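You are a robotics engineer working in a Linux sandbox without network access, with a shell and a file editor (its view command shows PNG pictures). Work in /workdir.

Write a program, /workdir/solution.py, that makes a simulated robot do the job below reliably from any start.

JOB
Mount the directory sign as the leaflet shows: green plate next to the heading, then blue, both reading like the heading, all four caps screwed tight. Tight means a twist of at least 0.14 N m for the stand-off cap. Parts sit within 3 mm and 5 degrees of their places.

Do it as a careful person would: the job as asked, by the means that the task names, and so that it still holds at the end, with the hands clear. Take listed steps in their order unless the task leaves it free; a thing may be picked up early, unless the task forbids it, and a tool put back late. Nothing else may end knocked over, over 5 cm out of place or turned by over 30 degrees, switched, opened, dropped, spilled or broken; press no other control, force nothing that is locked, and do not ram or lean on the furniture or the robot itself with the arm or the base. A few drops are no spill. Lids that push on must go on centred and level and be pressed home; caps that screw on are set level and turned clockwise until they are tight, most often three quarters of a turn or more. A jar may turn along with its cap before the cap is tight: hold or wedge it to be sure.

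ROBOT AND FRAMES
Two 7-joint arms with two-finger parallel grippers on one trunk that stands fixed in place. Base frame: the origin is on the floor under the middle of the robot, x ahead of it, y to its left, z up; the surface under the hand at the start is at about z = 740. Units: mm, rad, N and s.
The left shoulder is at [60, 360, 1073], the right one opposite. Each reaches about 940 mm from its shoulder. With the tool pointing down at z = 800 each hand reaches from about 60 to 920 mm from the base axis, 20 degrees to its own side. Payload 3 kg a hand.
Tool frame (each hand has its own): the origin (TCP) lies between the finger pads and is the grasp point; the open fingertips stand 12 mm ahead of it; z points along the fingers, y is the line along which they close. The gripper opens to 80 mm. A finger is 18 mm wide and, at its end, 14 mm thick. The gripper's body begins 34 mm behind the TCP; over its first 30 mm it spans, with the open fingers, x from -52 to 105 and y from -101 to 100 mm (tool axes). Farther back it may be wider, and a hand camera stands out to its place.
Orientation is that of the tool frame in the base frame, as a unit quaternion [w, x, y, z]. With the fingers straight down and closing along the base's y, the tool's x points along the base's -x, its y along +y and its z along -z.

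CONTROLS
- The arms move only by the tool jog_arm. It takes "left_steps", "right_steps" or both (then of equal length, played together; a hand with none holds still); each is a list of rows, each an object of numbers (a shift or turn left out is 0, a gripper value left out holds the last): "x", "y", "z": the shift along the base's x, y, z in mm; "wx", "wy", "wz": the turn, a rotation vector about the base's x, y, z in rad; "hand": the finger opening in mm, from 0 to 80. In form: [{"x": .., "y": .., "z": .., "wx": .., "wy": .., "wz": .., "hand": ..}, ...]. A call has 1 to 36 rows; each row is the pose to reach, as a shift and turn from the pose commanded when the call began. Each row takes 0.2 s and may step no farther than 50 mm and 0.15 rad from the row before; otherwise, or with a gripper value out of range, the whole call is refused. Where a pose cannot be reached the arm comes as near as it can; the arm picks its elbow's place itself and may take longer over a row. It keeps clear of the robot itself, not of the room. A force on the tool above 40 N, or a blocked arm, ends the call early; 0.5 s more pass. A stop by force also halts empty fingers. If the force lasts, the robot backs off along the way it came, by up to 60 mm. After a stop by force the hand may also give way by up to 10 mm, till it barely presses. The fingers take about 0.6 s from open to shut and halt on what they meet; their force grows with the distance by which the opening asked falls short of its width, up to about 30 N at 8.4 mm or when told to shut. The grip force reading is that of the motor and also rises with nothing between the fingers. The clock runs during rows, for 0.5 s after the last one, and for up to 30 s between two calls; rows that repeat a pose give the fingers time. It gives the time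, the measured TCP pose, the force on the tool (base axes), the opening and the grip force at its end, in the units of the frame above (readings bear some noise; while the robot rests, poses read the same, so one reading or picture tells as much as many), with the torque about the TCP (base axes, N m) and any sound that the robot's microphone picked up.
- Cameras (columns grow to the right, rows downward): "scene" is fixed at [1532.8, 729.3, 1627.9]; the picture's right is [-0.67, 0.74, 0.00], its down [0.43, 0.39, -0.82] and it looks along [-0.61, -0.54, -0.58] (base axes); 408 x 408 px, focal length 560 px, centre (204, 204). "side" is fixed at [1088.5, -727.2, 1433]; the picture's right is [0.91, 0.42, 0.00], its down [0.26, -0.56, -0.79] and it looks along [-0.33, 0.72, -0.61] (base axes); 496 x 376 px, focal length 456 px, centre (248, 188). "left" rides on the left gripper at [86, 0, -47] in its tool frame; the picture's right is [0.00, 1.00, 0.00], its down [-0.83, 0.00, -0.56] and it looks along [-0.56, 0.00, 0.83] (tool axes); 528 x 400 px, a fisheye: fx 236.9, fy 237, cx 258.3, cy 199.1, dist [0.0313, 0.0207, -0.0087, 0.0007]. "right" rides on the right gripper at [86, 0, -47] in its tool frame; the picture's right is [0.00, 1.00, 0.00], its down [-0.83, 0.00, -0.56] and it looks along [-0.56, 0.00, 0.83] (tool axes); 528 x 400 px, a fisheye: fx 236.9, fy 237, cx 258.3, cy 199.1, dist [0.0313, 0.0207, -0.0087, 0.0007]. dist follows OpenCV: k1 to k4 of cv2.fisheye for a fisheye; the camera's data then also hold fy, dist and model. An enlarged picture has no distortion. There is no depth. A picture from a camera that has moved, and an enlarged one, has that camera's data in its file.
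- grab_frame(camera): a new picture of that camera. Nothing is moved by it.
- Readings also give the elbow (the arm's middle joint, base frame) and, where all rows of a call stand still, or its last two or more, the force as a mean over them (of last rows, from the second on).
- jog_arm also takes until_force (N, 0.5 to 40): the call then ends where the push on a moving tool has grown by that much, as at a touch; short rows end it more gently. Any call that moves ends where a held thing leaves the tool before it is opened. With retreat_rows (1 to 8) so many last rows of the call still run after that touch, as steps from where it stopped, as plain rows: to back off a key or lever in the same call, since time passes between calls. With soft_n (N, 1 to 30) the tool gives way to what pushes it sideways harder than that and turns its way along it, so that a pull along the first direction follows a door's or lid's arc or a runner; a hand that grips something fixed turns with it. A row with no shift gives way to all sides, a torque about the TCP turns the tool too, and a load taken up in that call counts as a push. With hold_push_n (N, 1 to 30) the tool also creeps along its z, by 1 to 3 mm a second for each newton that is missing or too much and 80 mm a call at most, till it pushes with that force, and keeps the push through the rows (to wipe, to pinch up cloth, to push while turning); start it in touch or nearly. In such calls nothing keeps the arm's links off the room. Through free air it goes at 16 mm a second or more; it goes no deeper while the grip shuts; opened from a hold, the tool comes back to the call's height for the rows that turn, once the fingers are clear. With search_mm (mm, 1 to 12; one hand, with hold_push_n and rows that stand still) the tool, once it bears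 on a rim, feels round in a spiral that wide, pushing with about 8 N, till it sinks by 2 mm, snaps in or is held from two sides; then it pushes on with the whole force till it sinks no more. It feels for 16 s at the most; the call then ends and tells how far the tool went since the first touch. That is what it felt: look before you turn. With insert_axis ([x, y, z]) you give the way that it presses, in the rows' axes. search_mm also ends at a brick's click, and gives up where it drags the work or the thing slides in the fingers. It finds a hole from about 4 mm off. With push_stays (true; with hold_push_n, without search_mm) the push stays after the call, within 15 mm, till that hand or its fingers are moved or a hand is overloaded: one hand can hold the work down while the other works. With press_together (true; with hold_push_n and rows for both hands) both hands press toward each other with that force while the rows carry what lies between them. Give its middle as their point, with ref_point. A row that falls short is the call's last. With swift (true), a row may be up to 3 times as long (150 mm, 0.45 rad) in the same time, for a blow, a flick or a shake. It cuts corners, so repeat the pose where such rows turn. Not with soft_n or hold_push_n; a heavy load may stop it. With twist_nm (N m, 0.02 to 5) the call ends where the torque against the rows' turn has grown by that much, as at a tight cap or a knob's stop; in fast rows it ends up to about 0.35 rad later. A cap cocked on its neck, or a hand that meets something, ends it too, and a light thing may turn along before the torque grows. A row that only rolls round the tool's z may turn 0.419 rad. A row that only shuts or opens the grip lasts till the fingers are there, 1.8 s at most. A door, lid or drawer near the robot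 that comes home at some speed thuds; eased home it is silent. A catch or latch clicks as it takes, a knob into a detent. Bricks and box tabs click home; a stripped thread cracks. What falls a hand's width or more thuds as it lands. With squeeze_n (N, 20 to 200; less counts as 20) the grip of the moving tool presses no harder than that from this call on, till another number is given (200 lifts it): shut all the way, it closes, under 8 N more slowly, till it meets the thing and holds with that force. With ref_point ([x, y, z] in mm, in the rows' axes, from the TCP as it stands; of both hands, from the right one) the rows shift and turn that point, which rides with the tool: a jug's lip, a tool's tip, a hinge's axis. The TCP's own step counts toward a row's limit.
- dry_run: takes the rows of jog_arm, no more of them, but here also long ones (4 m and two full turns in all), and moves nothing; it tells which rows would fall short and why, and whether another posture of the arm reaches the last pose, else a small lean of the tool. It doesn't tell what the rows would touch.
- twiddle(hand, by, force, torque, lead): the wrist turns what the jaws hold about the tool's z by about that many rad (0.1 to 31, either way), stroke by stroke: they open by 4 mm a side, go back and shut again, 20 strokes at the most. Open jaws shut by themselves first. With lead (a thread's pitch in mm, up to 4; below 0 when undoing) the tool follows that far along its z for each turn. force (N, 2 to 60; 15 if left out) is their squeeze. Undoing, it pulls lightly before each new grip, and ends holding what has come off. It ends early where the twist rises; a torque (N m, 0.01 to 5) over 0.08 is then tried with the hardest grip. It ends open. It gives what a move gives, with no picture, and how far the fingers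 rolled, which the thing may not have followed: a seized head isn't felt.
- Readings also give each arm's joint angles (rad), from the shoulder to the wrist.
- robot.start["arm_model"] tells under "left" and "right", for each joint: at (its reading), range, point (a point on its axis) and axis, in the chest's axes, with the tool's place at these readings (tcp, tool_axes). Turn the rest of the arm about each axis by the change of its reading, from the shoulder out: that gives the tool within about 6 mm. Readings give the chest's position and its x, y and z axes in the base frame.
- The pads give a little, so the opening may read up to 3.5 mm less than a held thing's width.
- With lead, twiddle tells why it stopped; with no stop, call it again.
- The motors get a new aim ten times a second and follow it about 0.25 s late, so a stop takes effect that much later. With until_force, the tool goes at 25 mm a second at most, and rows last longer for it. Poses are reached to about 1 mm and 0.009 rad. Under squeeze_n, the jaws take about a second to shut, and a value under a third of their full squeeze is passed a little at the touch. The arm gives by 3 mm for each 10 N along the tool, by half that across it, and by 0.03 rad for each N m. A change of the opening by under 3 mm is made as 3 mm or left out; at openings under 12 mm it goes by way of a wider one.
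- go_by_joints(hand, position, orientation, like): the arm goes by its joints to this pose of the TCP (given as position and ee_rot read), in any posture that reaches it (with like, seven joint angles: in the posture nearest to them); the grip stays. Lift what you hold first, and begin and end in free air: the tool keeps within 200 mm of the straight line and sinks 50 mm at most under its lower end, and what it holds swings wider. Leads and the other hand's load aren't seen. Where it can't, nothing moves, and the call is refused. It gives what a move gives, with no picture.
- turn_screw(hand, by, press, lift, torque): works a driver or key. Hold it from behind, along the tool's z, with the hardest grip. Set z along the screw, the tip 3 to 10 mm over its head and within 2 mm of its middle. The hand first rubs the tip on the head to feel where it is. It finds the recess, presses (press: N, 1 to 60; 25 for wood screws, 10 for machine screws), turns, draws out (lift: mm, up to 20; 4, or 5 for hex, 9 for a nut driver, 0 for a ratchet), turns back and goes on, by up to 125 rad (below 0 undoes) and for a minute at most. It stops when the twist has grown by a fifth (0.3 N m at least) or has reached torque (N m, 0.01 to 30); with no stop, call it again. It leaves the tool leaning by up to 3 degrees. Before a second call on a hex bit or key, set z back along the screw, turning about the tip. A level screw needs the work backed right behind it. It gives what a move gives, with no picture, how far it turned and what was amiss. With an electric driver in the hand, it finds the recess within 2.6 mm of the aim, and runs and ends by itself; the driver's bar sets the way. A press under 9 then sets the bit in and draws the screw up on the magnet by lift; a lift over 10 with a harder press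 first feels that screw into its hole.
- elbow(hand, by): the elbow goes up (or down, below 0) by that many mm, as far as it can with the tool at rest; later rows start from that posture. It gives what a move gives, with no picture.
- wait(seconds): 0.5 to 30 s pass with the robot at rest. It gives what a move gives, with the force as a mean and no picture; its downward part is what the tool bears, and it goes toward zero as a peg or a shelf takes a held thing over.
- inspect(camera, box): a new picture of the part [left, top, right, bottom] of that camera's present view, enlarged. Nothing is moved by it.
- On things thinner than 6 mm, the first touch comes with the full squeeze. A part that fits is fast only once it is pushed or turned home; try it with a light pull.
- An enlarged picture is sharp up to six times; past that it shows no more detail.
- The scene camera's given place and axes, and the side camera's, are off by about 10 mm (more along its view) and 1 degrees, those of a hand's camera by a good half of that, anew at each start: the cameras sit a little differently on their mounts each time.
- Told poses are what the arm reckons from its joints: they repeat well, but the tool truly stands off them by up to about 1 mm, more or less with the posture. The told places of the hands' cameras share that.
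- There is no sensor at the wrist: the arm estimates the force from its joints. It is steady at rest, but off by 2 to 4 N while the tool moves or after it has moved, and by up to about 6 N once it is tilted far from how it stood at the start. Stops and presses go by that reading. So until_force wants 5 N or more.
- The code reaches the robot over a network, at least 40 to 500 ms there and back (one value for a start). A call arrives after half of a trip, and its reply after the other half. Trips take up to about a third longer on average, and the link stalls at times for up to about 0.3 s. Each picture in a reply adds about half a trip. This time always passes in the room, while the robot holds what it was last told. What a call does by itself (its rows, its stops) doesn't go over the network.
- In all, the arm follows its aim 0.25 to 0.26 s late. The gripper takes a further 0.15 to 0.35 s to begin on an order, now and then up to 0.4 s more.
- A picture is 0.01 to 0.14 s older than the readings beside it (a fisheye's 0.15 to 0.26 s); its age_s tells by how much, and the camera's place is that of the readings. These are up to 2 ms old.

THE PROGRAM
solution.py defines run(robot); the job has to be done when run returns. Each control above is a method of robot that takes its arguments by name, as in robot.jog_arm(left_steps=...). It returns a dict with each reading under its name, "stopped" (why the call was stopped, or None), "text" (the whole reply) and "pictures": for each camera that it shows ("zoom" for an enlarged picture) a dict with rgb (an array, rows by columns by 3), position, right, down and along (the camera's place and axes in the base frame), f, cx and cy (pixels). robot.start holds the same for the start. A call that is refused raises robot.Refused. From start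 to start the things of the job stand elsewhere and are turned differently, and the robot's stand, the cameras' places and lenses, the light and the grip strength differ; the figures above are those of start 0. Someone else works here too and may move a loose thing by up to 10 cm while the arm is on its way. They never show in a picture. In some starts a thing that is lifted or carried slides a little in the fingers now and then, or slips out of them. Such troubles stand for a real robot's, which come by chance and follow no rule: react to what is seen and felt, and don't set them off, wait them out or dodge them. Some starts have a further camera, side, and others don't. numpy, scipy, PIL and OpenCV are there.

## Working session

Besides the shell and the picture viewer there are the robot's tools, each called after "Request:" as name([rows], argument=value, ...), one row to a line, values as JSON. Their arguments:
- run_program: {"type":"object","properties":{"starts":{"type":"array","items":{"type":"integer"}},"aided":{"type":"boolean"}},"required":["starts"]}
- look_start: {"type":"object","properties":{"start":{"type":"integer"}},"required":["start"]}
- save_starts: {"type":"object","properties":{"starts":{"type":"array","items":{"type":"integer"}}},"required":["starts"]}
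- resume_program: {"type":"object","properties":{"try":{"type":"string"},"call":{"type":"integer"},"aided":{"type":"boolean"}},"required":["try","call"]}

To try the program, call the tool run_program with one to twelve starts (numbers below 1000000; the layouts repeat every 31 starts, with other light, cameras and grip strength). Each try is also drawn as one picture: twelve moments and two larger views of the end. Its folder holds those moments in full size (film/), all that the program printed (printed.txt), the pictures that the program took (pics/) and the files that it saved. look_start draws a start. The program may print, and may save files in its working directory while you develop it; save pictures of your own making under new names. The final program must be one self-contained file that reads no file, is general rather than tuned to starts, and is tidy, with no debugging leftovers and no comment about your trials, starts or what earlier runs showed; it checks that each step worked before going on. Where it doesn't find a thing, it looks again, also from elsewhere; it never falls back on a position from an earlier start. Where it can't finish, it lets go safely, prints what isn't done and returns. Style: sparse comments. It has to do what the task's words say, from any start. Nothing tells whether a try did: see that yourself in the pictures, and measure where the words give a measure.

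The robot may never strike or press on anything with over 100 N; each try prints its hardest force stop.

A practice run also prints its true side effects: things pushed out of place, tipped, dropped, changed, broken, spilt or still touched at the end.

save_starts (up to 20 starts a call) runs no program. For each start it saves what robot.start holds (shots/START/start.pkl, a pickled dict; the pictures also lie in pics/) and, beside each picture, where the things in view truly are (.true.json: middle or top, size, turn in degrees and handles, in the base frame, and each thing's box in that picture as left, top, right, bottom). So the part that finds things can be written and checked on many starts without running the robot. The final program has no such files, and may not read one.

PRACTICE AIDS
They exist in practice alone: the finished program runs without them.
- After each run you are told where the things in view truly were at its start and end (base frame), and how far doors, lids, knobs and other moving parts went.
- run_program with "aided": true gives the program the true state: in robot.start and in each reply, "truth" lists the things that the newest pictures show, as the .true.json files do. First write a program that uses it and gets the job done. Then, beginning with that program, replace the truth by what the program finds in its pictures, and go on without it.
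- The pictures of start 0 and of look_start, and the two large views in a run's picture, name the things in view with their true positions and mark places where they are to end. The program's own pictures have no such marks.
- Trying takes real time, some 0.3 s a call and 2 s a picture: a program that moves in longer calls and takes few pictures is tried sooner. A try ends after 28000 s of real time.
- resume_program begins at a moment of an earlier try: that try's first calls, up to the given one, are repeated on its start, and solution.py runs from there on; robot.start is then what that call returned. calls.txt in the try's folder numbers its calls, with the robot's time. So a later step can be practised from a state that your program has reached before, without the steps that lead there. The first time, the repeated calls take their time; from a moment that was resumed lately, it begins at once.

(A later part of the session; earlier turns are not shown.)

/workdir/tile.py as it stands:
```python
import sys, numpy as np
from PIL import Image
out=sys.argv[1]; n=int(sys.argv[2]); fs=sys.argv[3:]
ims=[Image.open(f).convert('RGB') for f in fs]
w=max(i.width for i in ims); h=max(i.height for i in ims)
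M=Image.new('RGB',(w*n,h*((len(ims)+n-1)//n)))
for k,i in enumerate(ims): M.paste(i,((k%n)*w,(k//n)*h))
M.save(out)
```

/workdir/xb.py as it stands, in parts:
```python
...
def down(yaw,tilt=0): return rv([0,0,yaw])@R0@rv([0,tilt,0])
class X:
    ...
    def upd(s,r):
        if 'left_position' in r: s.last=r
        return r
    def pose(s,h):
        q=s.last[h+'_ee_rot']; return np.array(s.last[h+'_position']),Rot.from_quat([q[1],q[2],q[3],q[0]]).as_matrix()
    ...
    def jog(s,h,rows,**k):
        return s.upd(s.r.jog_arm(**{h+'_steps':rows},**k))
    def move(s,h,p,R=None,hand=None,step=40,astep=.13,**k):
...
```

```bash
cd /workdir; d=$(ls -d runs/* | tail -1); echo $d; cut -c1-230 $d/printed.txt | sed 's/\.0\b//g;s/, /,/g' | head -36
```

```text
runs/008_start0
start 110.2 [654.1,86.4,799.6] yaw -1.22 F [-0.3,1.3,1.3] Tz 0.27 21.4 17.7 [3.316,-3.316]  ([654,86,792],50) [([662,-23,764],85)]
fwd 112.5 [653.9,86,799.4] yaw 2.06 F [-2.6,-0.8,0.6] Tz 0.16 21.4 17.7 [0.349,-6.283]  ([654,87,791],-122) [([662,-23,764],85)]
back 117 [654.5,86.8,799] yaw 0.78 F [-0.6,0.4,0.4] Tz 0.06 32.3 0 [5.411,-1.396]  ([654,87,791],-123) [([662,-23,764],85)]
shut 118.4 [653.9,86,799] yaw 0.77 F [-0.5,0,0.2] Tz 0.12 21.4 17.7 [5.411,-1.396]  ([654,86,791],-124) [([662,-23,764],85)]
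fwd 121.1 [654,86.2,798.7] yaw -1.70 F [-0.5,0.2,0.9] Tz 0.03 21.4 17.6 [2.967,-3.84] stopped in row 7 (left hand): the torque grew by the amount asked; the ([654,86,791],95) [([662,-23,764],85)]
back 123.6 [653.5,86.6,798.8] yaw -0.69 F [0.1,-0.5,0.2] Tz 0.22 32.3 0.1 [3.84,-2.793]  ([654,86,791],95) [([662,-23,764],85)]
shut 125 [653.4,86.4,798.7] yaw -0.70 F [0.3,-0.2,0.3] Tz 0.11 21.4 17.4 [3.84,-2.793]  ([654,86,791],95) [([662,-23,764],85)]
slow 125.9 [653.4,86.4,798.7] yaw -0.74 F [0.3,0.2,0.2] Tz 0.14 21.4 17.4 [3.84,-2.967]  ([654,86,791],93) [([662,-23,764],85)]
slow 126.7 [653.4,86.4,798.7] yaw -0.80 F [-0.8,-0.7,-0.2] Tz 0.09 21.4 17.8 [3.84,-2.967]  ([654,86,791],89) [([662,-23,764],85)]
slow 127.6 [653.4,86.4,798.7] yaw -0.84 F [-0.6,-0.7,0.1] Tz 0.16 21.4 18 [3.84,-2.967]  ([654,86,791],87) [([662,-23,764],85)]
slow 128.4 [653.5,86.4,798.7] yaw -0.90 F [-0.4,0,0.6] Tz 0.17 21.4 17.4 [3.665,-2.967]  ([654,86,791],84) [([662,-23,764],85)]
slow 129.2 [653.5,86.4,798.7] yaw -0.95 F [-0.4,-1,1] Tz 0.03 21.4 17.6 [3.665,-3.142]  ([654,86,791],81) [([662,-23,764],85)]
slow 130.1 [653.5,86.4,798.7] yaw -0.99 F [-0.3,-1.1,0.5] Tz 0.09 21.4 18 [3.665,-3.142]  ([654,86,791],78) [([662,-23,764],85)]
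slow 130.9 [653.5,86.4,798.7] yaw -1.05 F [0.2,0.1,0.2] Tz 0.12 21.4 17.3 [3.491,-3.142]  ([654,86,791],75) [([662,-23,764],85)]
slow 131.8 [653.5,86.4,798.7] yaw -1.09 F [0.6,-0.6,0.4] Tz 0.22 21.4 18 [3.491,-3.316]  ([654,86,791],73) [([662,-23,764],85)]
slow 132.6 [653.6,86.5,798.7] yaw -1.14 F [1.1,-0.8,0.5] Tz 0.22 21.4 17 [3.491,-3.316]  ([654,86,791],70) [([662,-23,764],85)]
slow 133.5 [653.6,86.5,798.6] yaw -1.19 F [0,0.1,1.1] Tz 0.04 21.4 17.2 [3.491,-3.316]  ([654,86,791],67) [([662,-23,764],85)]
slow 134.3 [653.6,86.5,798.6] yaw -1.24 F [0.6,0.8,0.9] Tz 0.04 21.4 18 [3.316,-3.316]  ([654,86,791],64) [([662,-23,764],85)]
slow 135.1 [653.6,86.5,798.6] yaw -1.30 F [1.1,-0.6,1.2] Tz 0.15 21.4 17.5 [3.316,-3.491]  ([654,86,791],61) [([662,-23,764],85)]
back 137.6 [653.9,86.3,798.9] yaw -0.29 F [-0.1,0.4,0.5] Tz 0.08 32.3 0.2 [4.363,-2.443]  ([654,86,791],61) [([662,-23,764],85)]
shut 138.8 [653.7,86.1,798.7] yaw -0.30 F [-0.1,0.5,0.7] Tz 0.15 20.8 30.5 [4.363,-2.443]  ([654,86,791],61) [([662,-23,764],85)]
slow 139.7 [653.7,86.1,798.7] yaw -0.34 F [-0.2,0.3,0.6] Tz 0.05 20.8 29.4 [4.189,-2.443]  ([654,86,791],58) [([662,-23,764],85)]
slow 140.5 [653.7,86.1,798.7] yaw -0.40 F [-0.4,1.1,0.1] Tz 0.04 20.8 29.9 [4.189,-2.618]  ([654,86,791],55) [([662,-23,764],85)]
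slow 141.3 [653.7,86.1,798.7] yaw -0.44 F [-0.1,0.1,0.1] Tz 0.03 20.8 29.7 [4.189,-2.618]  ([654,86,791],53) [([662,-23,764],85)]
slow 142.2 [653.7,86.1,798.7] yaw -0.50 F [-0.5,1.1,0.5] Tz 0.15 20.8 30.1 [4.189,-2.618]  ([654,86,791],49) [([662,-23,764],85)]
slow 143 [653.7,86.1,798.7] yaw -0.54 F [-0.3,0.5,0.3] Tz 0.14 20.8 29.7 [4.014,-2.618]  ([654,86,791],47) [([662,-23,764],85)]
slow 143.8 [653.7,86.1,798.7] yaw -0.59 F [-0.8,-0.6,0.6] Tz 0.03 20.8 30.1 [4.014,-2.793]  ([654,86,791],44) [([662,-23,764],85)]
slow 144.7 [653.7,86.1,798.7] yaw -0.64 F [-0.9,-0.7,0.6] Tz 0.13 20.8 29.6 [4.014,-2.793]  ([654,86,791],41) [([662,-23,764],85)]
slow 145.5 [653.7,86.1,798.7] yaw -0.69 F [0.1,0.4,0.2] Tz 0.06 20.8 30.6 [3.84,-2.793]  ([654,86,791],38) [([662,-23,764],85)]
slow 146.3 [653.7,86.1,798.7] yaw -0.74 F [-0.2,-0.4,0.1] Tz 0.14 20.8 30.1 [3.84,-2.967]  ([654,86,791],35) [([662,-23,764],85)]
slow 147.2 [653.7,86.1,798.7] yaw -0.79 F [0,-0.6,0.3] Tz 0.15 20.8 30.3 [3.84,-2.967]  ([654,86,791],32) [([662,-23,764],85)]
slow 148 [653.7,86.1,798.7] yaw -0.84 F [-0.1,0.5,0.9] Tz 0.1 20.8 29.7 [3.84,-2.967]  ([654,86,791],30) [([662,-23,764],85)]
slow 148.9 [654,85.9,798.7] yaw -0.89 F [0.4,1,0.9] Tz -0.02 20.8 30.4 [3.665,-2.967]  ([654,86,791],27) [([662,-23,764],85)]
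back 150.9 [653.8,87.1,798.4] yaw -0.28 F [0,0.7,0.3] Tz 0.21 31.7 0.1 [4.363,-2.443]  ([654,86,791],26) [([662,-23,764],85)]
shut 152.2 [653.5,86.6,798.5] yaw -0.30 F [0.1,0.7,0] Tz 0.24 21.1 30 [4.363,-2.443]  ([654,87,791],26) [([662,-23,764],85)]
undo 153 [653.5,86.6,798.5] yaw -0.25 F [0.5,0.7,-0.1] Tz 0.13 21.1 29.9 [4.363,-2.443]  ([654,87,791],29) [([662,-23,764],85)]
```

```bash
cd /workdir; cat > e4.py <<'E'
def run(robot):
    x=X(robot); h='left'; x.jog(h,[{"wz":-.01}])
    K="left joints allow a turn about the tool's z of"
    def tr(n): return [(t['centre'],t['yaw']) for t in x.last['truth'] if t['name']==n]
    def sh(tag):
        l=x.last; R=x.pose(h)[1]; print(tag,l['left_position'],'%.0f'%np.degrees(np.arctan2(-R[1,0],-R[0,0])),l['left_ft_force'],'Tz',l['left_torque'][2],l['left_opening'],(l['stopped'] or '')[:70],tr('stand-off cap')[-1],tr('directory panel')[0],[v for k,v in l.items() if 'sound' in k or 'hear' in k])
    def roll(a,step=.4,dz=0,**k):
        n=int(np.ceil(abs(a)/step)); x.jog(h,[{'wz':-a*i/n,'z':dz*i/n} for i in range(1,n+1)],**k)
    t0=time.time()
    for s in range(6):
        roll(min(x.last[K][0]-.3,5),dz=-.8,twist_nm=.25); sh('fwd')
        if x.last['stopped']: break
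        x.jog(h,[{'hand':32}]); roll(max(x.last[K][1]+.3,-5)); x.jog(h,[{'hand':0}],squeeze_n=20)
    for sq in (20,200):
        x.jog(h,[{'hand':32}]); roll(-1); sh('back'); x.jog(h,[{'hand':0}],squeeze_n=sq); sh('shut')
        for i in range(9): roll(.06); sh('slow')
    x.jog(h,[{'hand':32}]); roll(-.6); sh('back'); x.jog(h,[{'hand':0}],squeeze_n=200); sh('shut')
    for i in range(8): roll(-.03); sh('undo')
    print(time.time()-t0,x.last['t'])
E
cat xb.py e4.py > solution.py
```

```text
(no output)
```

Request:
resume_program(try="005_start0", call=85, aided=true)

```text
start 0: the program ran to its end; ended at 197 s after 57 calls; force stops 1, the hardest at 59 N; side effects: dir cap3 is still touched; directory leaflet is still touched; picture: runs/009_start0/film.png
truly, at the start (base frame, mm): directory panel middle [662.0, -22.0, 764.0], turned 85.0 degrees; stand-off barrel middle [524.0, 340.0, 756.0], turned 65.0 degrees; stand-off barrel middle [632.0, 139.0, 749.0], turned -5.0 degrees; stand-off barrel middle [662.0, 267.0, 756.0], turned -81.0 degrees; stand-off barrel middle [763.0, 151.0, 753.0], turned -177.0 degrees; green door plate middle [654.0, -270.0, 760.0], turned -178.0 degrees; blue door plate middle [658.0, -366.0, 760.0], turned -178.0 degrees; stand-off cap middle [858.0, 197.0, 747.0], turned 45.0 degrees; stand-off cap middle [854.0, 269.0, 747.0], turned -27.0 degrees; stand-off cap middle [724.0, 200.0, 753.0], turned -8.0 degrees; stand-off cap middle [698.0, 286.0, 753.0], turned 91.0 degrees; stand-off board middle [653.0, 285.0, 743.0], turned 91.0 degrees; directory leaflet middle [381.0, 14.0, 873.0], turned 91.0 degrees; plate board middle [656.0, -318.0, 749.0], turned 92.0 degrees
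truly, at the end (base frame, mm): directory panel middle [663.0, -23.0, 767.0], turned 84.0 degrees; stand-off barrel middle [635.0, -128.0, 767.0], turned 26.0 degrees; stand-off barrel middle [632.0, 139.0, 749.0], turned -5.0 degrees; stand-off barrel middle [656.0, 87.0, 771.0], turned -121.0 degrees; stand-off barrel middle [763.0, 151.0, 753.0], turned -177.0 degrees; green door plate middle [645.0, -20.0, 782.0], turned 85.0 degrees; blue door plate middle [658.0, -366.0, 760.0], turned -178.0 degrees; stand-off cap middle [858.0, 197.0, 747.0], turned 45.0 degrees; stand-off cap middle [854.0, 269.0, 747.0], turned -27.0 degrees; stand-off cap middle [724.0, 200.0, 753.0], turned -8.0 degrees; stand-off cap middle [655.0, 86.0, 793.0], turned 43.0 degrees; stand-off board middle [653.0, 285.0, 743.0], turned 91.0 degrees; plate board middle [656.0, -318.0, 749.0], turned 92.0 degrees; printed yellow t-shirt middle [679.0, -563.0, 772.0], its own corners (two of the hem, then the upper outer ends) [[675.0, -484.0, 741.0], [683.0, -556.0, 741.0], [581.0, -612.0, 741.0], [756.0, -508.0, 741.0]], the middle of its top edge [657.0, -647.0, 745.0], 20% lying open; directory leaflet middle [381.0, 13.0, 873.0], turned 91.0 degrees
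4.9] 118 [1.3, 1.7, 0.3] Tz 0.35 20.8  ([654.0, 87.0, 789.0], 46.0) ([662.0, -23.0, 764.0], 85.0) []
slow [653.7, 86.9, 794.9] 115 [0.5, 1.3, 0.2] Tz 0.19 20.8  ([654.0, 87.0, 789.0], 44.0) ([662.0, -23.0, 764.0], 85.0) []
slow [654.0, 86.5, 795.0] 111 [0.7, -0.4, -0.3] Tz 0.27 21.1  ([654.0, 87.0, 789.0], 44.0) ([662.0, -23.0, 764.0], 85.0) []
slow [654.1, 86.7, 795.2] 108 [0.6, 0.1, 0.5] Tz 0.18 21.1  ([654.0, 87.0, 789.0], 44.0) ([662.0, -23.0, 764.0], 85.0) []
slow [653.7, 86.9, 795.4] 104 [2.5, 1.1, 0.9] Tz 0.34 21.1  ([654.0, 87.0, 789.0], 44.0) ([662.0, -23.0, 764.0], 85.0) []
slow [653.6, 86.7, 795.7] 101 [0.4, -0.1, 0.5] Tz 0.27 21.1  ([654.0, 87.0, 789.0], 44.0) ([662.0, -23.0, 764.0], 85.0) []
slow [653.6, 86.7, 795.8] 97 [0.1, -0.6, -0.1] Tz 0.28 21.1  ([654.0, 87.0, 789.0], 44.0) ([662.0, -23.0, 764.0], 85.0) []
slow [653.6, 86.7, 795.9] 94 [0.0, -0.3, -0.8] Tz 0.26 21.1  ([654.0, 87.0, 789.0], 43.0) ([662.0, -23.0, 764.0], 85.0) []
back [653.2, 85.5, 795.9] 128 [-0.6, 0.2, 0.4] Tz 0.18 32.3  ([654.0, 87.0, 789.0], 43.0) ([662.0, -23.0, 764.0], 85.0) []
shut [653.9, 86.3, 796.0] 128 [-1.6, 0.4, 0.5] Tz 0.15 21.1  ([653.0, 86.0, 789.0], 44.0) ([661.0, -23.0, 764.0], 85.0) []
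undo [653.2, 86.1, 796.2] 129 [-2.0, 0.9, 1.4] Tz -0.1 21.1  ([653.0, 86.0, 789.0], 44.0) ([661.0, -23.0, 764.0], 85.0) []
undo [652.9, 86.2, 796.3] 131 [-2.9, 2.4, 1.2] Tz 0.02 21.1  ([652.0, 86.0, 789.0], 44.0) ([661.0, -23.0, 764.0], 85.0) []
undo [653.1, 85.9, 796.4] 132 [1.0, -2.4, 1.1] Tz 0.28 21.4 stopped in row 1 (left hand): the force on the tool passed its limit a ([653.0, 86.0, 789.0], 44.0) ([661.0, -23.0, 765.0], 85.0) []
undo [653.7, 85.8, 797.8] 132 [0.9, 2.4, -0.1] Tz 0.15 21.1 stopped in row 1 (left hand): the arm was blocked (forearm on somethin ([653.0, 86.0, 790.0], 44.0) ([662.0, -23.0, 765.0], 85.0) []
undo [654.3, 85.7, 799.2] 132 [0.5, 2.1, -4.8] Tz 0.11 21.1 stopped in row 1 (left hand): the arm was blocked (forearm on somethin ([654.0, 86.0, 791.0], 44.0) ([662.0, -23.0, 766.0], 85.0) []
undo [655.4, 85.7, 801.3] 132 [-1.3, 1.3, -5.6] Tz -0.06 21.1 stopped in row 1 (left hand): the arm was blocked (forearm on somethin ([655.0, 86.0, 793.0], 43.0) ([663.0, -23.0, 767.0], 84.0) []
undo [655.3, 85.8, 801.2] 132 [-0.8, 0.3, -5.5] Tz -0.11 21.1  ([655.0, 86.0, 793.0], 43.0) ([663.0, -23.0, 767.0], 84.0) []
undo [655.4, 85.8, 801.2] 132 [-0.6, 0.7, -5.2] Tz -0.05 21.1  ([655.0, 86.0, 793.0], 43.0) ([663.0, -23.0, 767.0], 84.0) []
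180.9516212940216 196.9
```

```bash
cd /workdir; d=$(ls -d runs/* | tail -1); echo $d; cut -c1-230 $d/printed.txt | sed 's/\.0\b//g;s/, /,/g' | head -22
```

```text
runs/009_start0
fwd [653.9,85.9,799.3] 118 [-2,-1.8,-0.5] Tz 0.15 21.4  ([654,87,791],-122) ([662,-23,764],85) []
fwd [654.2,86.1,798.5] 117 [-0.4,-0.8,1.2] Tz 0.21 21.4  ([655,87,791],-50) ([662,-23,764],84) []
fwd [654.1,85.5,797.9] 117 [-0.6,0.7,2.1] Tz 0.19 21.4  ([654,86,790],23) ([662,-23,764],85) []
fwd [653.7,85.5,797] 117 [-3.6,-1.3,1.8] Tz 0.18 21.4  ([654,86,789],96) ([662,-23,764],85) []
fwd [653.9,85.7,796.2] 118 [-3.1,-1.5,0.4] Tz 0.21 20.8  ([654,87,789],47) ([662,-23,764],85) []
fwd [653.3,85.8,795.9] 41 [-0.9,-1.8,0.1] Tz 0.12 21.1 stopped in row 2 (left hand): the torque grew by the amount asked; the ([654,86,789],46) ([662,-23,764],85) []
back [653.7,85.9,796.1] 98 [0.2,-0.1,0.4] Tz 0.24 32  ([654,86,789],46) ([662,-23,764],85) []
shut [653.7,86.3,795.7] 98 [-0.7,-0.3,1.6] Tz 0.15 21.4  ([654,86,789],46) ([662,-23,764],85) []
slow [653.5,86.5,795.9] 95 [0,0.3,0.6] Tz 0.21 21.4  ([654,86,789],46) ([662,-23,764],85) []
slow [653.5,86.2,795.9] 91 [0.1,0.5,0] Tz 0.27 21.4  ([654,86,789],46) ([662,-23,764],85) []
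slow [653.5,85.8,795.6] 88 [0.7,-1.8,0.7] Tz 0.08 21.1  ([654,86,789],46) ([662,-23,764],85) []
slow [653.5,85.8,795.6] 84 [-0.2,-1.6,0.6] Tz 0.25 21.1  ([654,86,789],46) ([662,-23,764],85) []
slow [653.4,85.8,795.6] 81 [0.3,0.3,-0.3] Tz 0.24 20.8  ([654,86,789],46) ([662,-23,764],85) []
slow [653.4,85.8,795.6] 78 [0.5,-0.2,-0.3] Tz 0.23 21.1  ([654,86,789],46) ([662,-23,764],85) []
slow [653.5,86.2,795.6] 75 [-0.6,0.4,-0.1] Tz 0.24 21.1  ([654,86,789],46) ([662,-23,764],85) []
slow [653.3,85.7,795.6] 71 [-0.7,0.2,0.5] Tz 0.16 21.4  ([654,86,789],46) ([662,-23,764],85) []
slow [653.4,86.1,795.6] 67 [-0.5,0.7,0] Tz 0.18 21.4  ([654,86,789],46) ([662,-23,764],85) []
back [653.9,88.1,795.2] 124 [-0.5,0,1] Tz 0.16 32.3  ([654,86,789],46) ([662,-23,764],85) []
shut [653.7,87.9,795.1] 124 [0,2.9,0.9] Tz 0.04 21.1  ([654,87,789],46) ([662,-23,764],85) []
slow [653.9,87.3,795] 121 [0.2,3,0.5] Tz 0.36 20.8  ([654,87,789],46) ([662,-23,764],85) []
slow [653.9,86.8,794.9] 118 [1.3,1.7,0.3] Tz 0.35 20.8  ([654,87,789],46) ([662,-23,764],85) []
slow [653.7,86.9,794.9] 115 [0.5,1.3,0.2] Tz 0.19 20.8  ([654,87,789],44) ([662,-23,764],85) []
```

```bash
cd /workdir
ls runs/009_start0/film; python3 tile.py v/a.png 3 runs/009_start0/film/{00,05,11}*.png 2>&1 | tail -1
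```

```text
00_109s.png
01_117s.png
02_126s.png
03_136s.png
04_143s.png
05_153s.png
06_153s.png
07_162s.png
08_171s.png
09_181s.png
10_191s.png
11_197s.png
```

View /workdir/runs/009_start0/film.png

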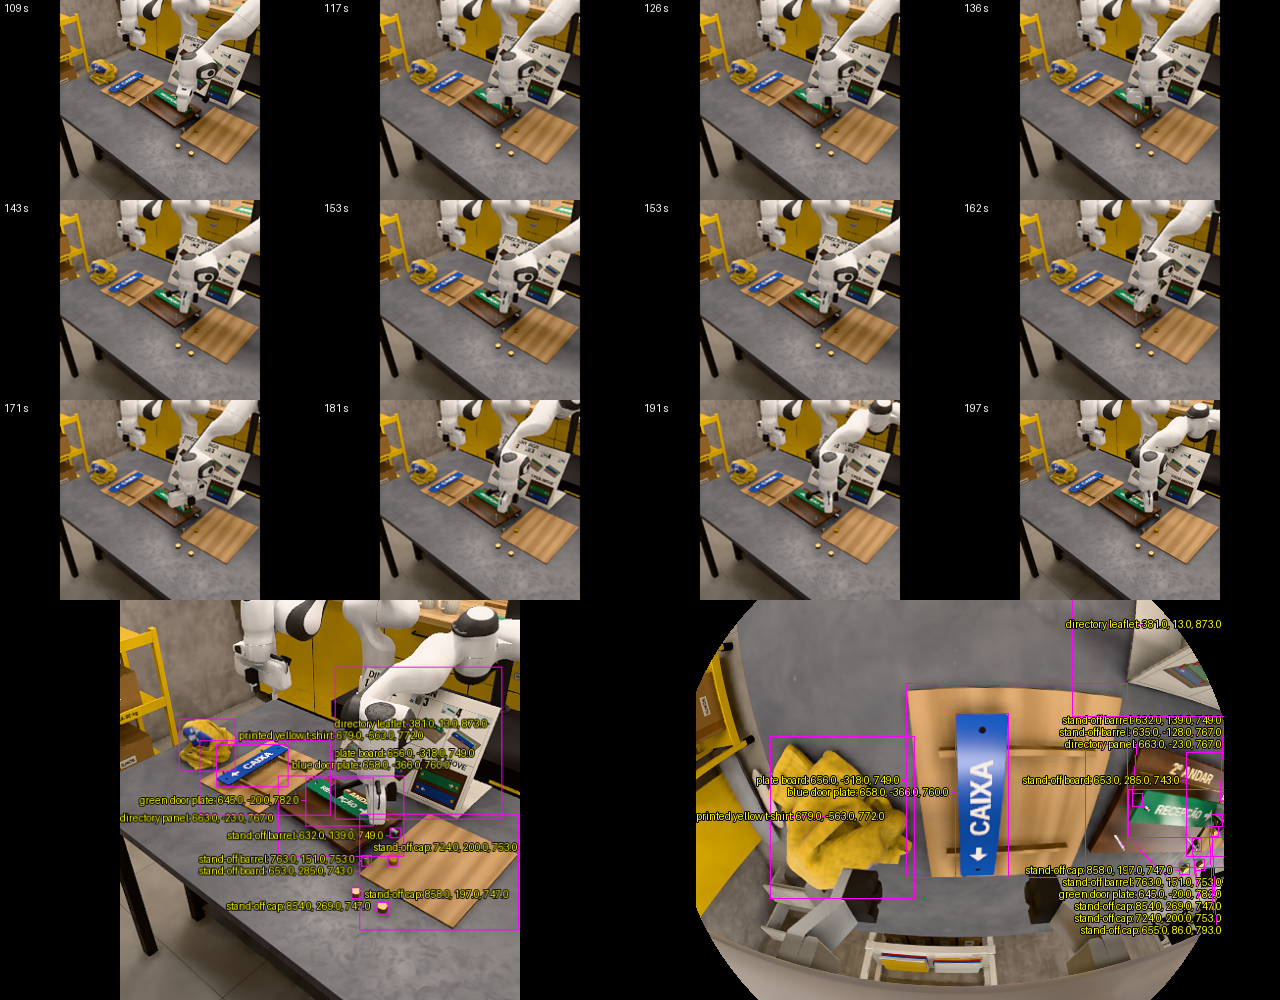

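```bash
cd /workdir; cat > e5.py <<'E'
def run(robot):
    x=X(robot); h='left'
    def sh(tag):
        l=x.last; q=l['left_joint angles']; S=np.array([60,360,1073.]); E=np.array(l['left_elbow'])-S; W=np.array(l['left_position'])+[0,0,207]-S; n=np.cross([0,0,1],W); n/=np.linalg.norm(n)
        print(tag,'t',l['t'],'q',q,'side %.0f'%(E@n),'ez %.0f'%l['left_elbow'][2],l['left_position'],(l['stopped'] or '')[:80])
    x.move('right',[500,-450,1080]); P=[620,200,900]
    x.move(h,P,down(0)); sh('0')
    for y in (-1.2,-2.2,-2.7,-3.1,-3.4):
        x.move(h,P,down(y)); sh(y); x.jog(h,[{'z':.2*(i%2)} for i in range(10)]); sh('  hold')
    x.upd(robot.elbow(hand=h,by=200)); sh('elbow')
    x.jog(h,[{'z':.2*(i%2)} for i in range(10)]); sh('  hold')
    x.move(h,P,down(-1)); sh(-1); x.upd(robot.elbow(hand=h,by=200)); sh('elbow')
    for y in (.4,.9,1.3):
        x.move(h,P,down(y)); sh(y); x.jog(h,[{'z':.2*(i%2)} for i in range(10)]); sh('  hold')
    x.move(h,P,down(-1)); sh(-1); x.upd(robot.elbow(hand=h,by=200)); sh('elbow')
    x.jog(h,[{'wz':.4*i} for i in range(1,5)]); sh('roll')
    for k in range(3):
        x.jog(h,[{'wz':-.4*i} for i in range(1,9)]); sh('roll'); x.jog(h,[{'wz':.4*i} for i in range(1,9)]); sh('roll')
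    x.move(h,[620,420,900],down(-1.5)); sh('m')
    for r in (780,795,805):
        x.move(h,[60+r,420,900],down(-1.5)); sh(r); print(x.last['left_ee_rot'])
E
cat xb.py e5.py > solution.py
```

```text
(no output)
```

Request:
run_program(starts=[3], aided=true)

```text
start 3: the program ran to its end; ended at 75 s after 35 calls; force stops 0; side effects: none; picture: runs/010_start3/film.png
truly, at the start (base frame, mm): directory panel middle [619.0, 92.0, 764.0], turned -4.0 degrees; stand-off barrel middle [592.0, -240.0, 756.0], turned 17.0 degrees; stand-off barrel middle [663.0, -123.0, 756.0], turned -114.0 degrees; stand-off barrel middle [707.0, -192.0, 756.0], turned -54.0 degrees; stand-off barrel middle [656.0, -238.0, 756.0], turned -58.0 degrees; green door plate middle [650.0, 327.0, 760.0], turned 0.0 degrees; blue door plate middle [650.0, 423.0, 760.0], turned 0.0 degrees; stand-off cap middle [569.0, -125.0, 753.0], turned 125.0 degrees; stand-off cap middle [442.0, -177.0, 747.0], turned 101.0 degrees; stand-off cap middle [615.0, -121.0, 753.0], turned 58.0 degrees; stand-off cap middle [596.0, -178.0, 753.0], turned 137.0 degrees; plate board middle [650.0, 375.0, 749.0], turned -90.0 degrees; stand-off board middle [650.0, -235.0, 743.0], turned -90.0 degrees; directory leaflet middle [910.0, 70.0, 873.0], turned -90.0 degrees
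truly, at the end (base frame, mm): directory panel middle [619.0, 92.0, 764.0], turned -4.0 degrees; stand-off barrel middle [592.0, -240.0, 756.0], turned 17.0 degrees; stand-off barrel middle [663.0, -123.0, 756.0], turned -114.0 degrees; stand-off barrel middle [707.0, -192.0, 756.0], turned -54.0 degrees; stand-off barrel middle [656.0, -238.0, 756.0], turned -58.0 degrees; green door plate middle [650.0, 327.0, 760.0], turned 0.0 degrees; blue door plate middle [650.0, 423.0, 760.0], turned 0.0 degrees; stand-off cap middle [569.0, -125.0, 753.0], turned 125.0 degrees; stand-off cap middle [442.0, -177.0, 747.0], turned 101.0 degrees; stand-off cap middle [615.0, -121.0, 753.0], turned 58.0 degrees; stand-off cap middle [596.0, -178.0, 753.0], turned 137.0 degrees; plate board middle [650.0, 375.0, 749.0], turned -90.0 degrees; printed yellow t-shirt middle [621.0, 613.0, 772.0], its own corners (two of the hem, then the upper outer ends) [[625.0, 534.0, 741.0], [617.0, 606.0, 741.0], [719.0, 662.0, 741.0], [544.0, 558.0, 741.0]], the middle of its top edge [643.0, 697.0, 745.0], 20% lying open; directory leaflet middle [910.0, 70.0, 873.0], turned -90.0 degrees; stand-off board middle [650.0, -235.0, 743.0], turned -90.0 degrees
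, 200.5, 900.3] 
elbow t 26.2 q [0.068, 0.342, 0.215, 2.093, -0.11, 0.719, -3.047] side 21 ez 1344 [620.1, 200.0, 900.4] 
  hold t 28.8 q [0.068, 0.344, 0.215, 2.093, -0.112, 0.719, -3.047] side 21 ez 1343 [620.2, 200.3, 900.3] 
-1 t 33.2 q [0.414, 0.339, -0.14, 2.093, 0.072, 0.719, -0.771] side -14 ez 1344 [620.6, 200.4, 900.7] 
elbow t 34.0 q [0.414, 0.339, -0.138, 2.093, 0.072, 0.719, -0.771] side -14 ez 1344 [620.5, 199.8, 900.8] 
0.4 t 36.9 q [0.639, 0.36, -0.367, 2.096, 0.19, 0.717, 0.557] side -37 ez 1342 [619.8, 200.2, 899.1] 
  hold t 39.4 q [0.637, 0.358, -0.367, 2.096, 0.19, 0.719, 0.553] side -37 ez 1342 [619.8, 200.4, 899.6] 
0.9 t 40.8 q [0.707, 0.368, -0.436, 2.093, 0.23, 0.724, 1.023] side -45 ez 1341 [620.0, 199.5, 899.9] 
  hold t 43.4 q [0.705, 0.368, -0.435, 2.093, 0.23, 0.724, 1.018] side -45 ez 1341 [620.0, 199.5, 899.9] 
1.3 t 44.8 q [0.757, 0.379, -0.492, 2.087, 0.271, 0.74, 1.395] side -51 ez 1340 [619.9, 200.4, 900.1] 
  hold t 47.4 q [0.757, 0.379, -0.492, 2.087, 0.271, 0.74, 1.391] side -50 ez 1340 [619.8, 200.6, 900.5] 
-1 t 51.6 q [0.424, 0.335, -0.148, 2.101, 0.082, 0.707, -0.777] side -14 ez 1345 [619.8, 199.5, 900.4] 
elbow t 52.5 q [0.422, 0.335, -0.147, 2.101, 0.084, 0.705, -0.777] side -14 ez 1345 [619.7, 199.5, 900.5] 
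roll t 53.9 q [0.642, 0.356, -0.37, 2.096, 0.188, 0.717, 0.763] side -37 ez 1342 [619.9, 199.8, 900.4] 
roll t 56.1 q [0.199, 0.335, 0.08, 2.096, -0.04, 0.71, -2.295] side 8 ez 1345 [620.1, 199.7, 900.7] 
roll t 58.3 q [0.665, 0.36, -0.394, 2.094, 0.204, 0.719, 0.749] side -40 ez 1342 [620.3, 200.2, 900.5] 
roll t 60.5 q [0.18, 0.335, 0.101, 2.098, -0.052, 0.712, -2.288] side 9 ez 1344 [619.8, 199.8, 900.2] 
roll t 62.6 q [0.646, 0.356, -0.374, 2.096, 0.19, 0.717, 0.759] side -37 ez 1342 [620.1, 199.5, 900.6] 
roll t 64.8 q [0.164, 0.337, 0.119, 2.096, -0.059, 0.712, -2.286] side 11 ez 1344 [620.1, 199.5, 900.3] 
roll t 67.0 q [0.668, 0.361, -0.396, 2.096, 0.208, 0.717, 0.749] side -40 ez 1342 [620.4, 200.0, 900.6] 
m t 71.0 q [0.061, 0.29, -0.168, 2.175, 0.084, 0.681, -1.676] side -14 ez 1353 [619.1, 419.9, 899.7] 
780 t 72.8 q [0.003, 0.988, -0.143, 0.983, 0.12, 1.178, -1.618] side -13 ez 1179 [840.1, 420.0, 900.8] 
[-0.003, 0.681, 0.733, 0.002]
795 t 73.6 q [-0.016, 1.096, -0.131, 0.787, 0.126, 1.262, -1.613] side -8 ez 1145 [855.3, 419.2, 900.3] 
[0.001, 0.681, 0.733, 0.0]
805 t 75.1 q [-0.038, 1.26, -0.129, 0.489, 0.127, 1.395, -1.607] side -2 ez 1092 [864.8, 420.9, 899.2] 
[0.001, 0.684, 0.73, 0.0]
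```

```bash
cd /workdir; d=$(ls -d runs/* | tail -1); echo $d; cut -c1-230 $d/printed.txt | sed 's/, /,/g' | head -20
```

```text
runs/010_start3
0 t 3.2 q [0.255,0.335,0.024,2.096,-0.01,0.712,0.284] side 2 ez 1344 [619.9,199.8,900.4] 
-1.2 t 5.8 q [0.077,0.34,0.206,2.098,-0.101,0.712,-0.859] side 20 ez 1344 [619.8,199.6,900.0] 
  hold t 8.3 q [0.077,0.34,0.204,2.098,-0.101,0.712,-0.855] side 20 ez 1344 [619.8,199.7,900.1] 
-2.2 t 10.5 q [-0.073,0.356,0.358,2.094,-0.188,0.719,-1.791] side 35 ez 1342 [620.2,200.2,900.2] 
  hold t 13.1 q [-0.072,0.356,0.356,2.094,-0.188,0.719,-1.792] side 35 ez 1342 [620.2,200.3,900.2] 
-2.7 t 14.5 q [-0.15,0.37,0.44,2.089,-0.234,0.733,-2.267] side 45 ez 1341 [619.4,199.2,899.8] 
  hold t 17.1 q [-0.15,0.37,0.438,2.089,-0.232,0.733,-2.264] side 45 ez 1341 [619.5,199.5,899.9] 
-3.1 t 18.5 q [-0.218,0.38,0.504,2.094,-0.271,0.724,-2.639] side 52 ez 1340 [620.1,200.1,900.1] 
  hold t 21.1 q [-0.216,0.38,0.504,2.094,-0.271,0.726,-2.637] side 53 ez 1340 [620.1,200.2,900.0] 
-3.4 t 22.3 q [-0.264,0.393,0.555,2.086,-0.307,0.744,-2.918] side 58 ez 1338 [620.2,200.5,900.4] 
  hold t 24.9 q [-0.264,0.393,0.553,2.086,-0.305,0.744,-2.916] side 58 ez 1338 [620.1,200.5,900.3] 
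elbow t 26.2 q [0.068,0.342,0.215,2.093,-0.11,0.719,-3.047] side 21 ez 1344 [620.1,200.0,900.4] 
  hold t 28.8 q [0.068,0.344,0.215,2.093,-0.112,0.719,-3.047] side 21 ez 1343 [620.2,200.3,900.3] 
-1 t 33.2 q [0.414,0.339,-0.14,2.093,0.072,0.719,-0.771] side -14 ez 1344 [620.6,200.4,900.7] 
elbow t 34.0 q [0.414,0.339,-0.138,2.093,0.072,0.719,-0.771] side -14 ez 1344 [620.5,199.8,900.8] 
0.4 t 36.9 q [0.639,0.36,-0.367,2.096,0.19,0.717,0.557] side -37 ez 1342 [619.8,200.2,899.1] 
  hold t 39.4 q [0.637,0.358,-0.367,2.096,0.19,0.719,0.553] side -37 ez 1342 [619.8,200.4,899.6] 
0.9 t 40.8 q [0.707,0.368,-0.436,2.093,0.23,0.724,1.023] side -45 ez 1341 [620.0,199.5,899.9] 
  hold t 43.4 q [0.705,0.368,-0.435,2.093,0.23,0.724,1.018] side -45 ez 1341 [620.0,199.5,899.9] 
1.3 t 44.8 q [0.757,0.379,-0.492,2.087,0.271,0.74,1.395] side -51 ez 1340 [619.9,200.4,900.1] 
```

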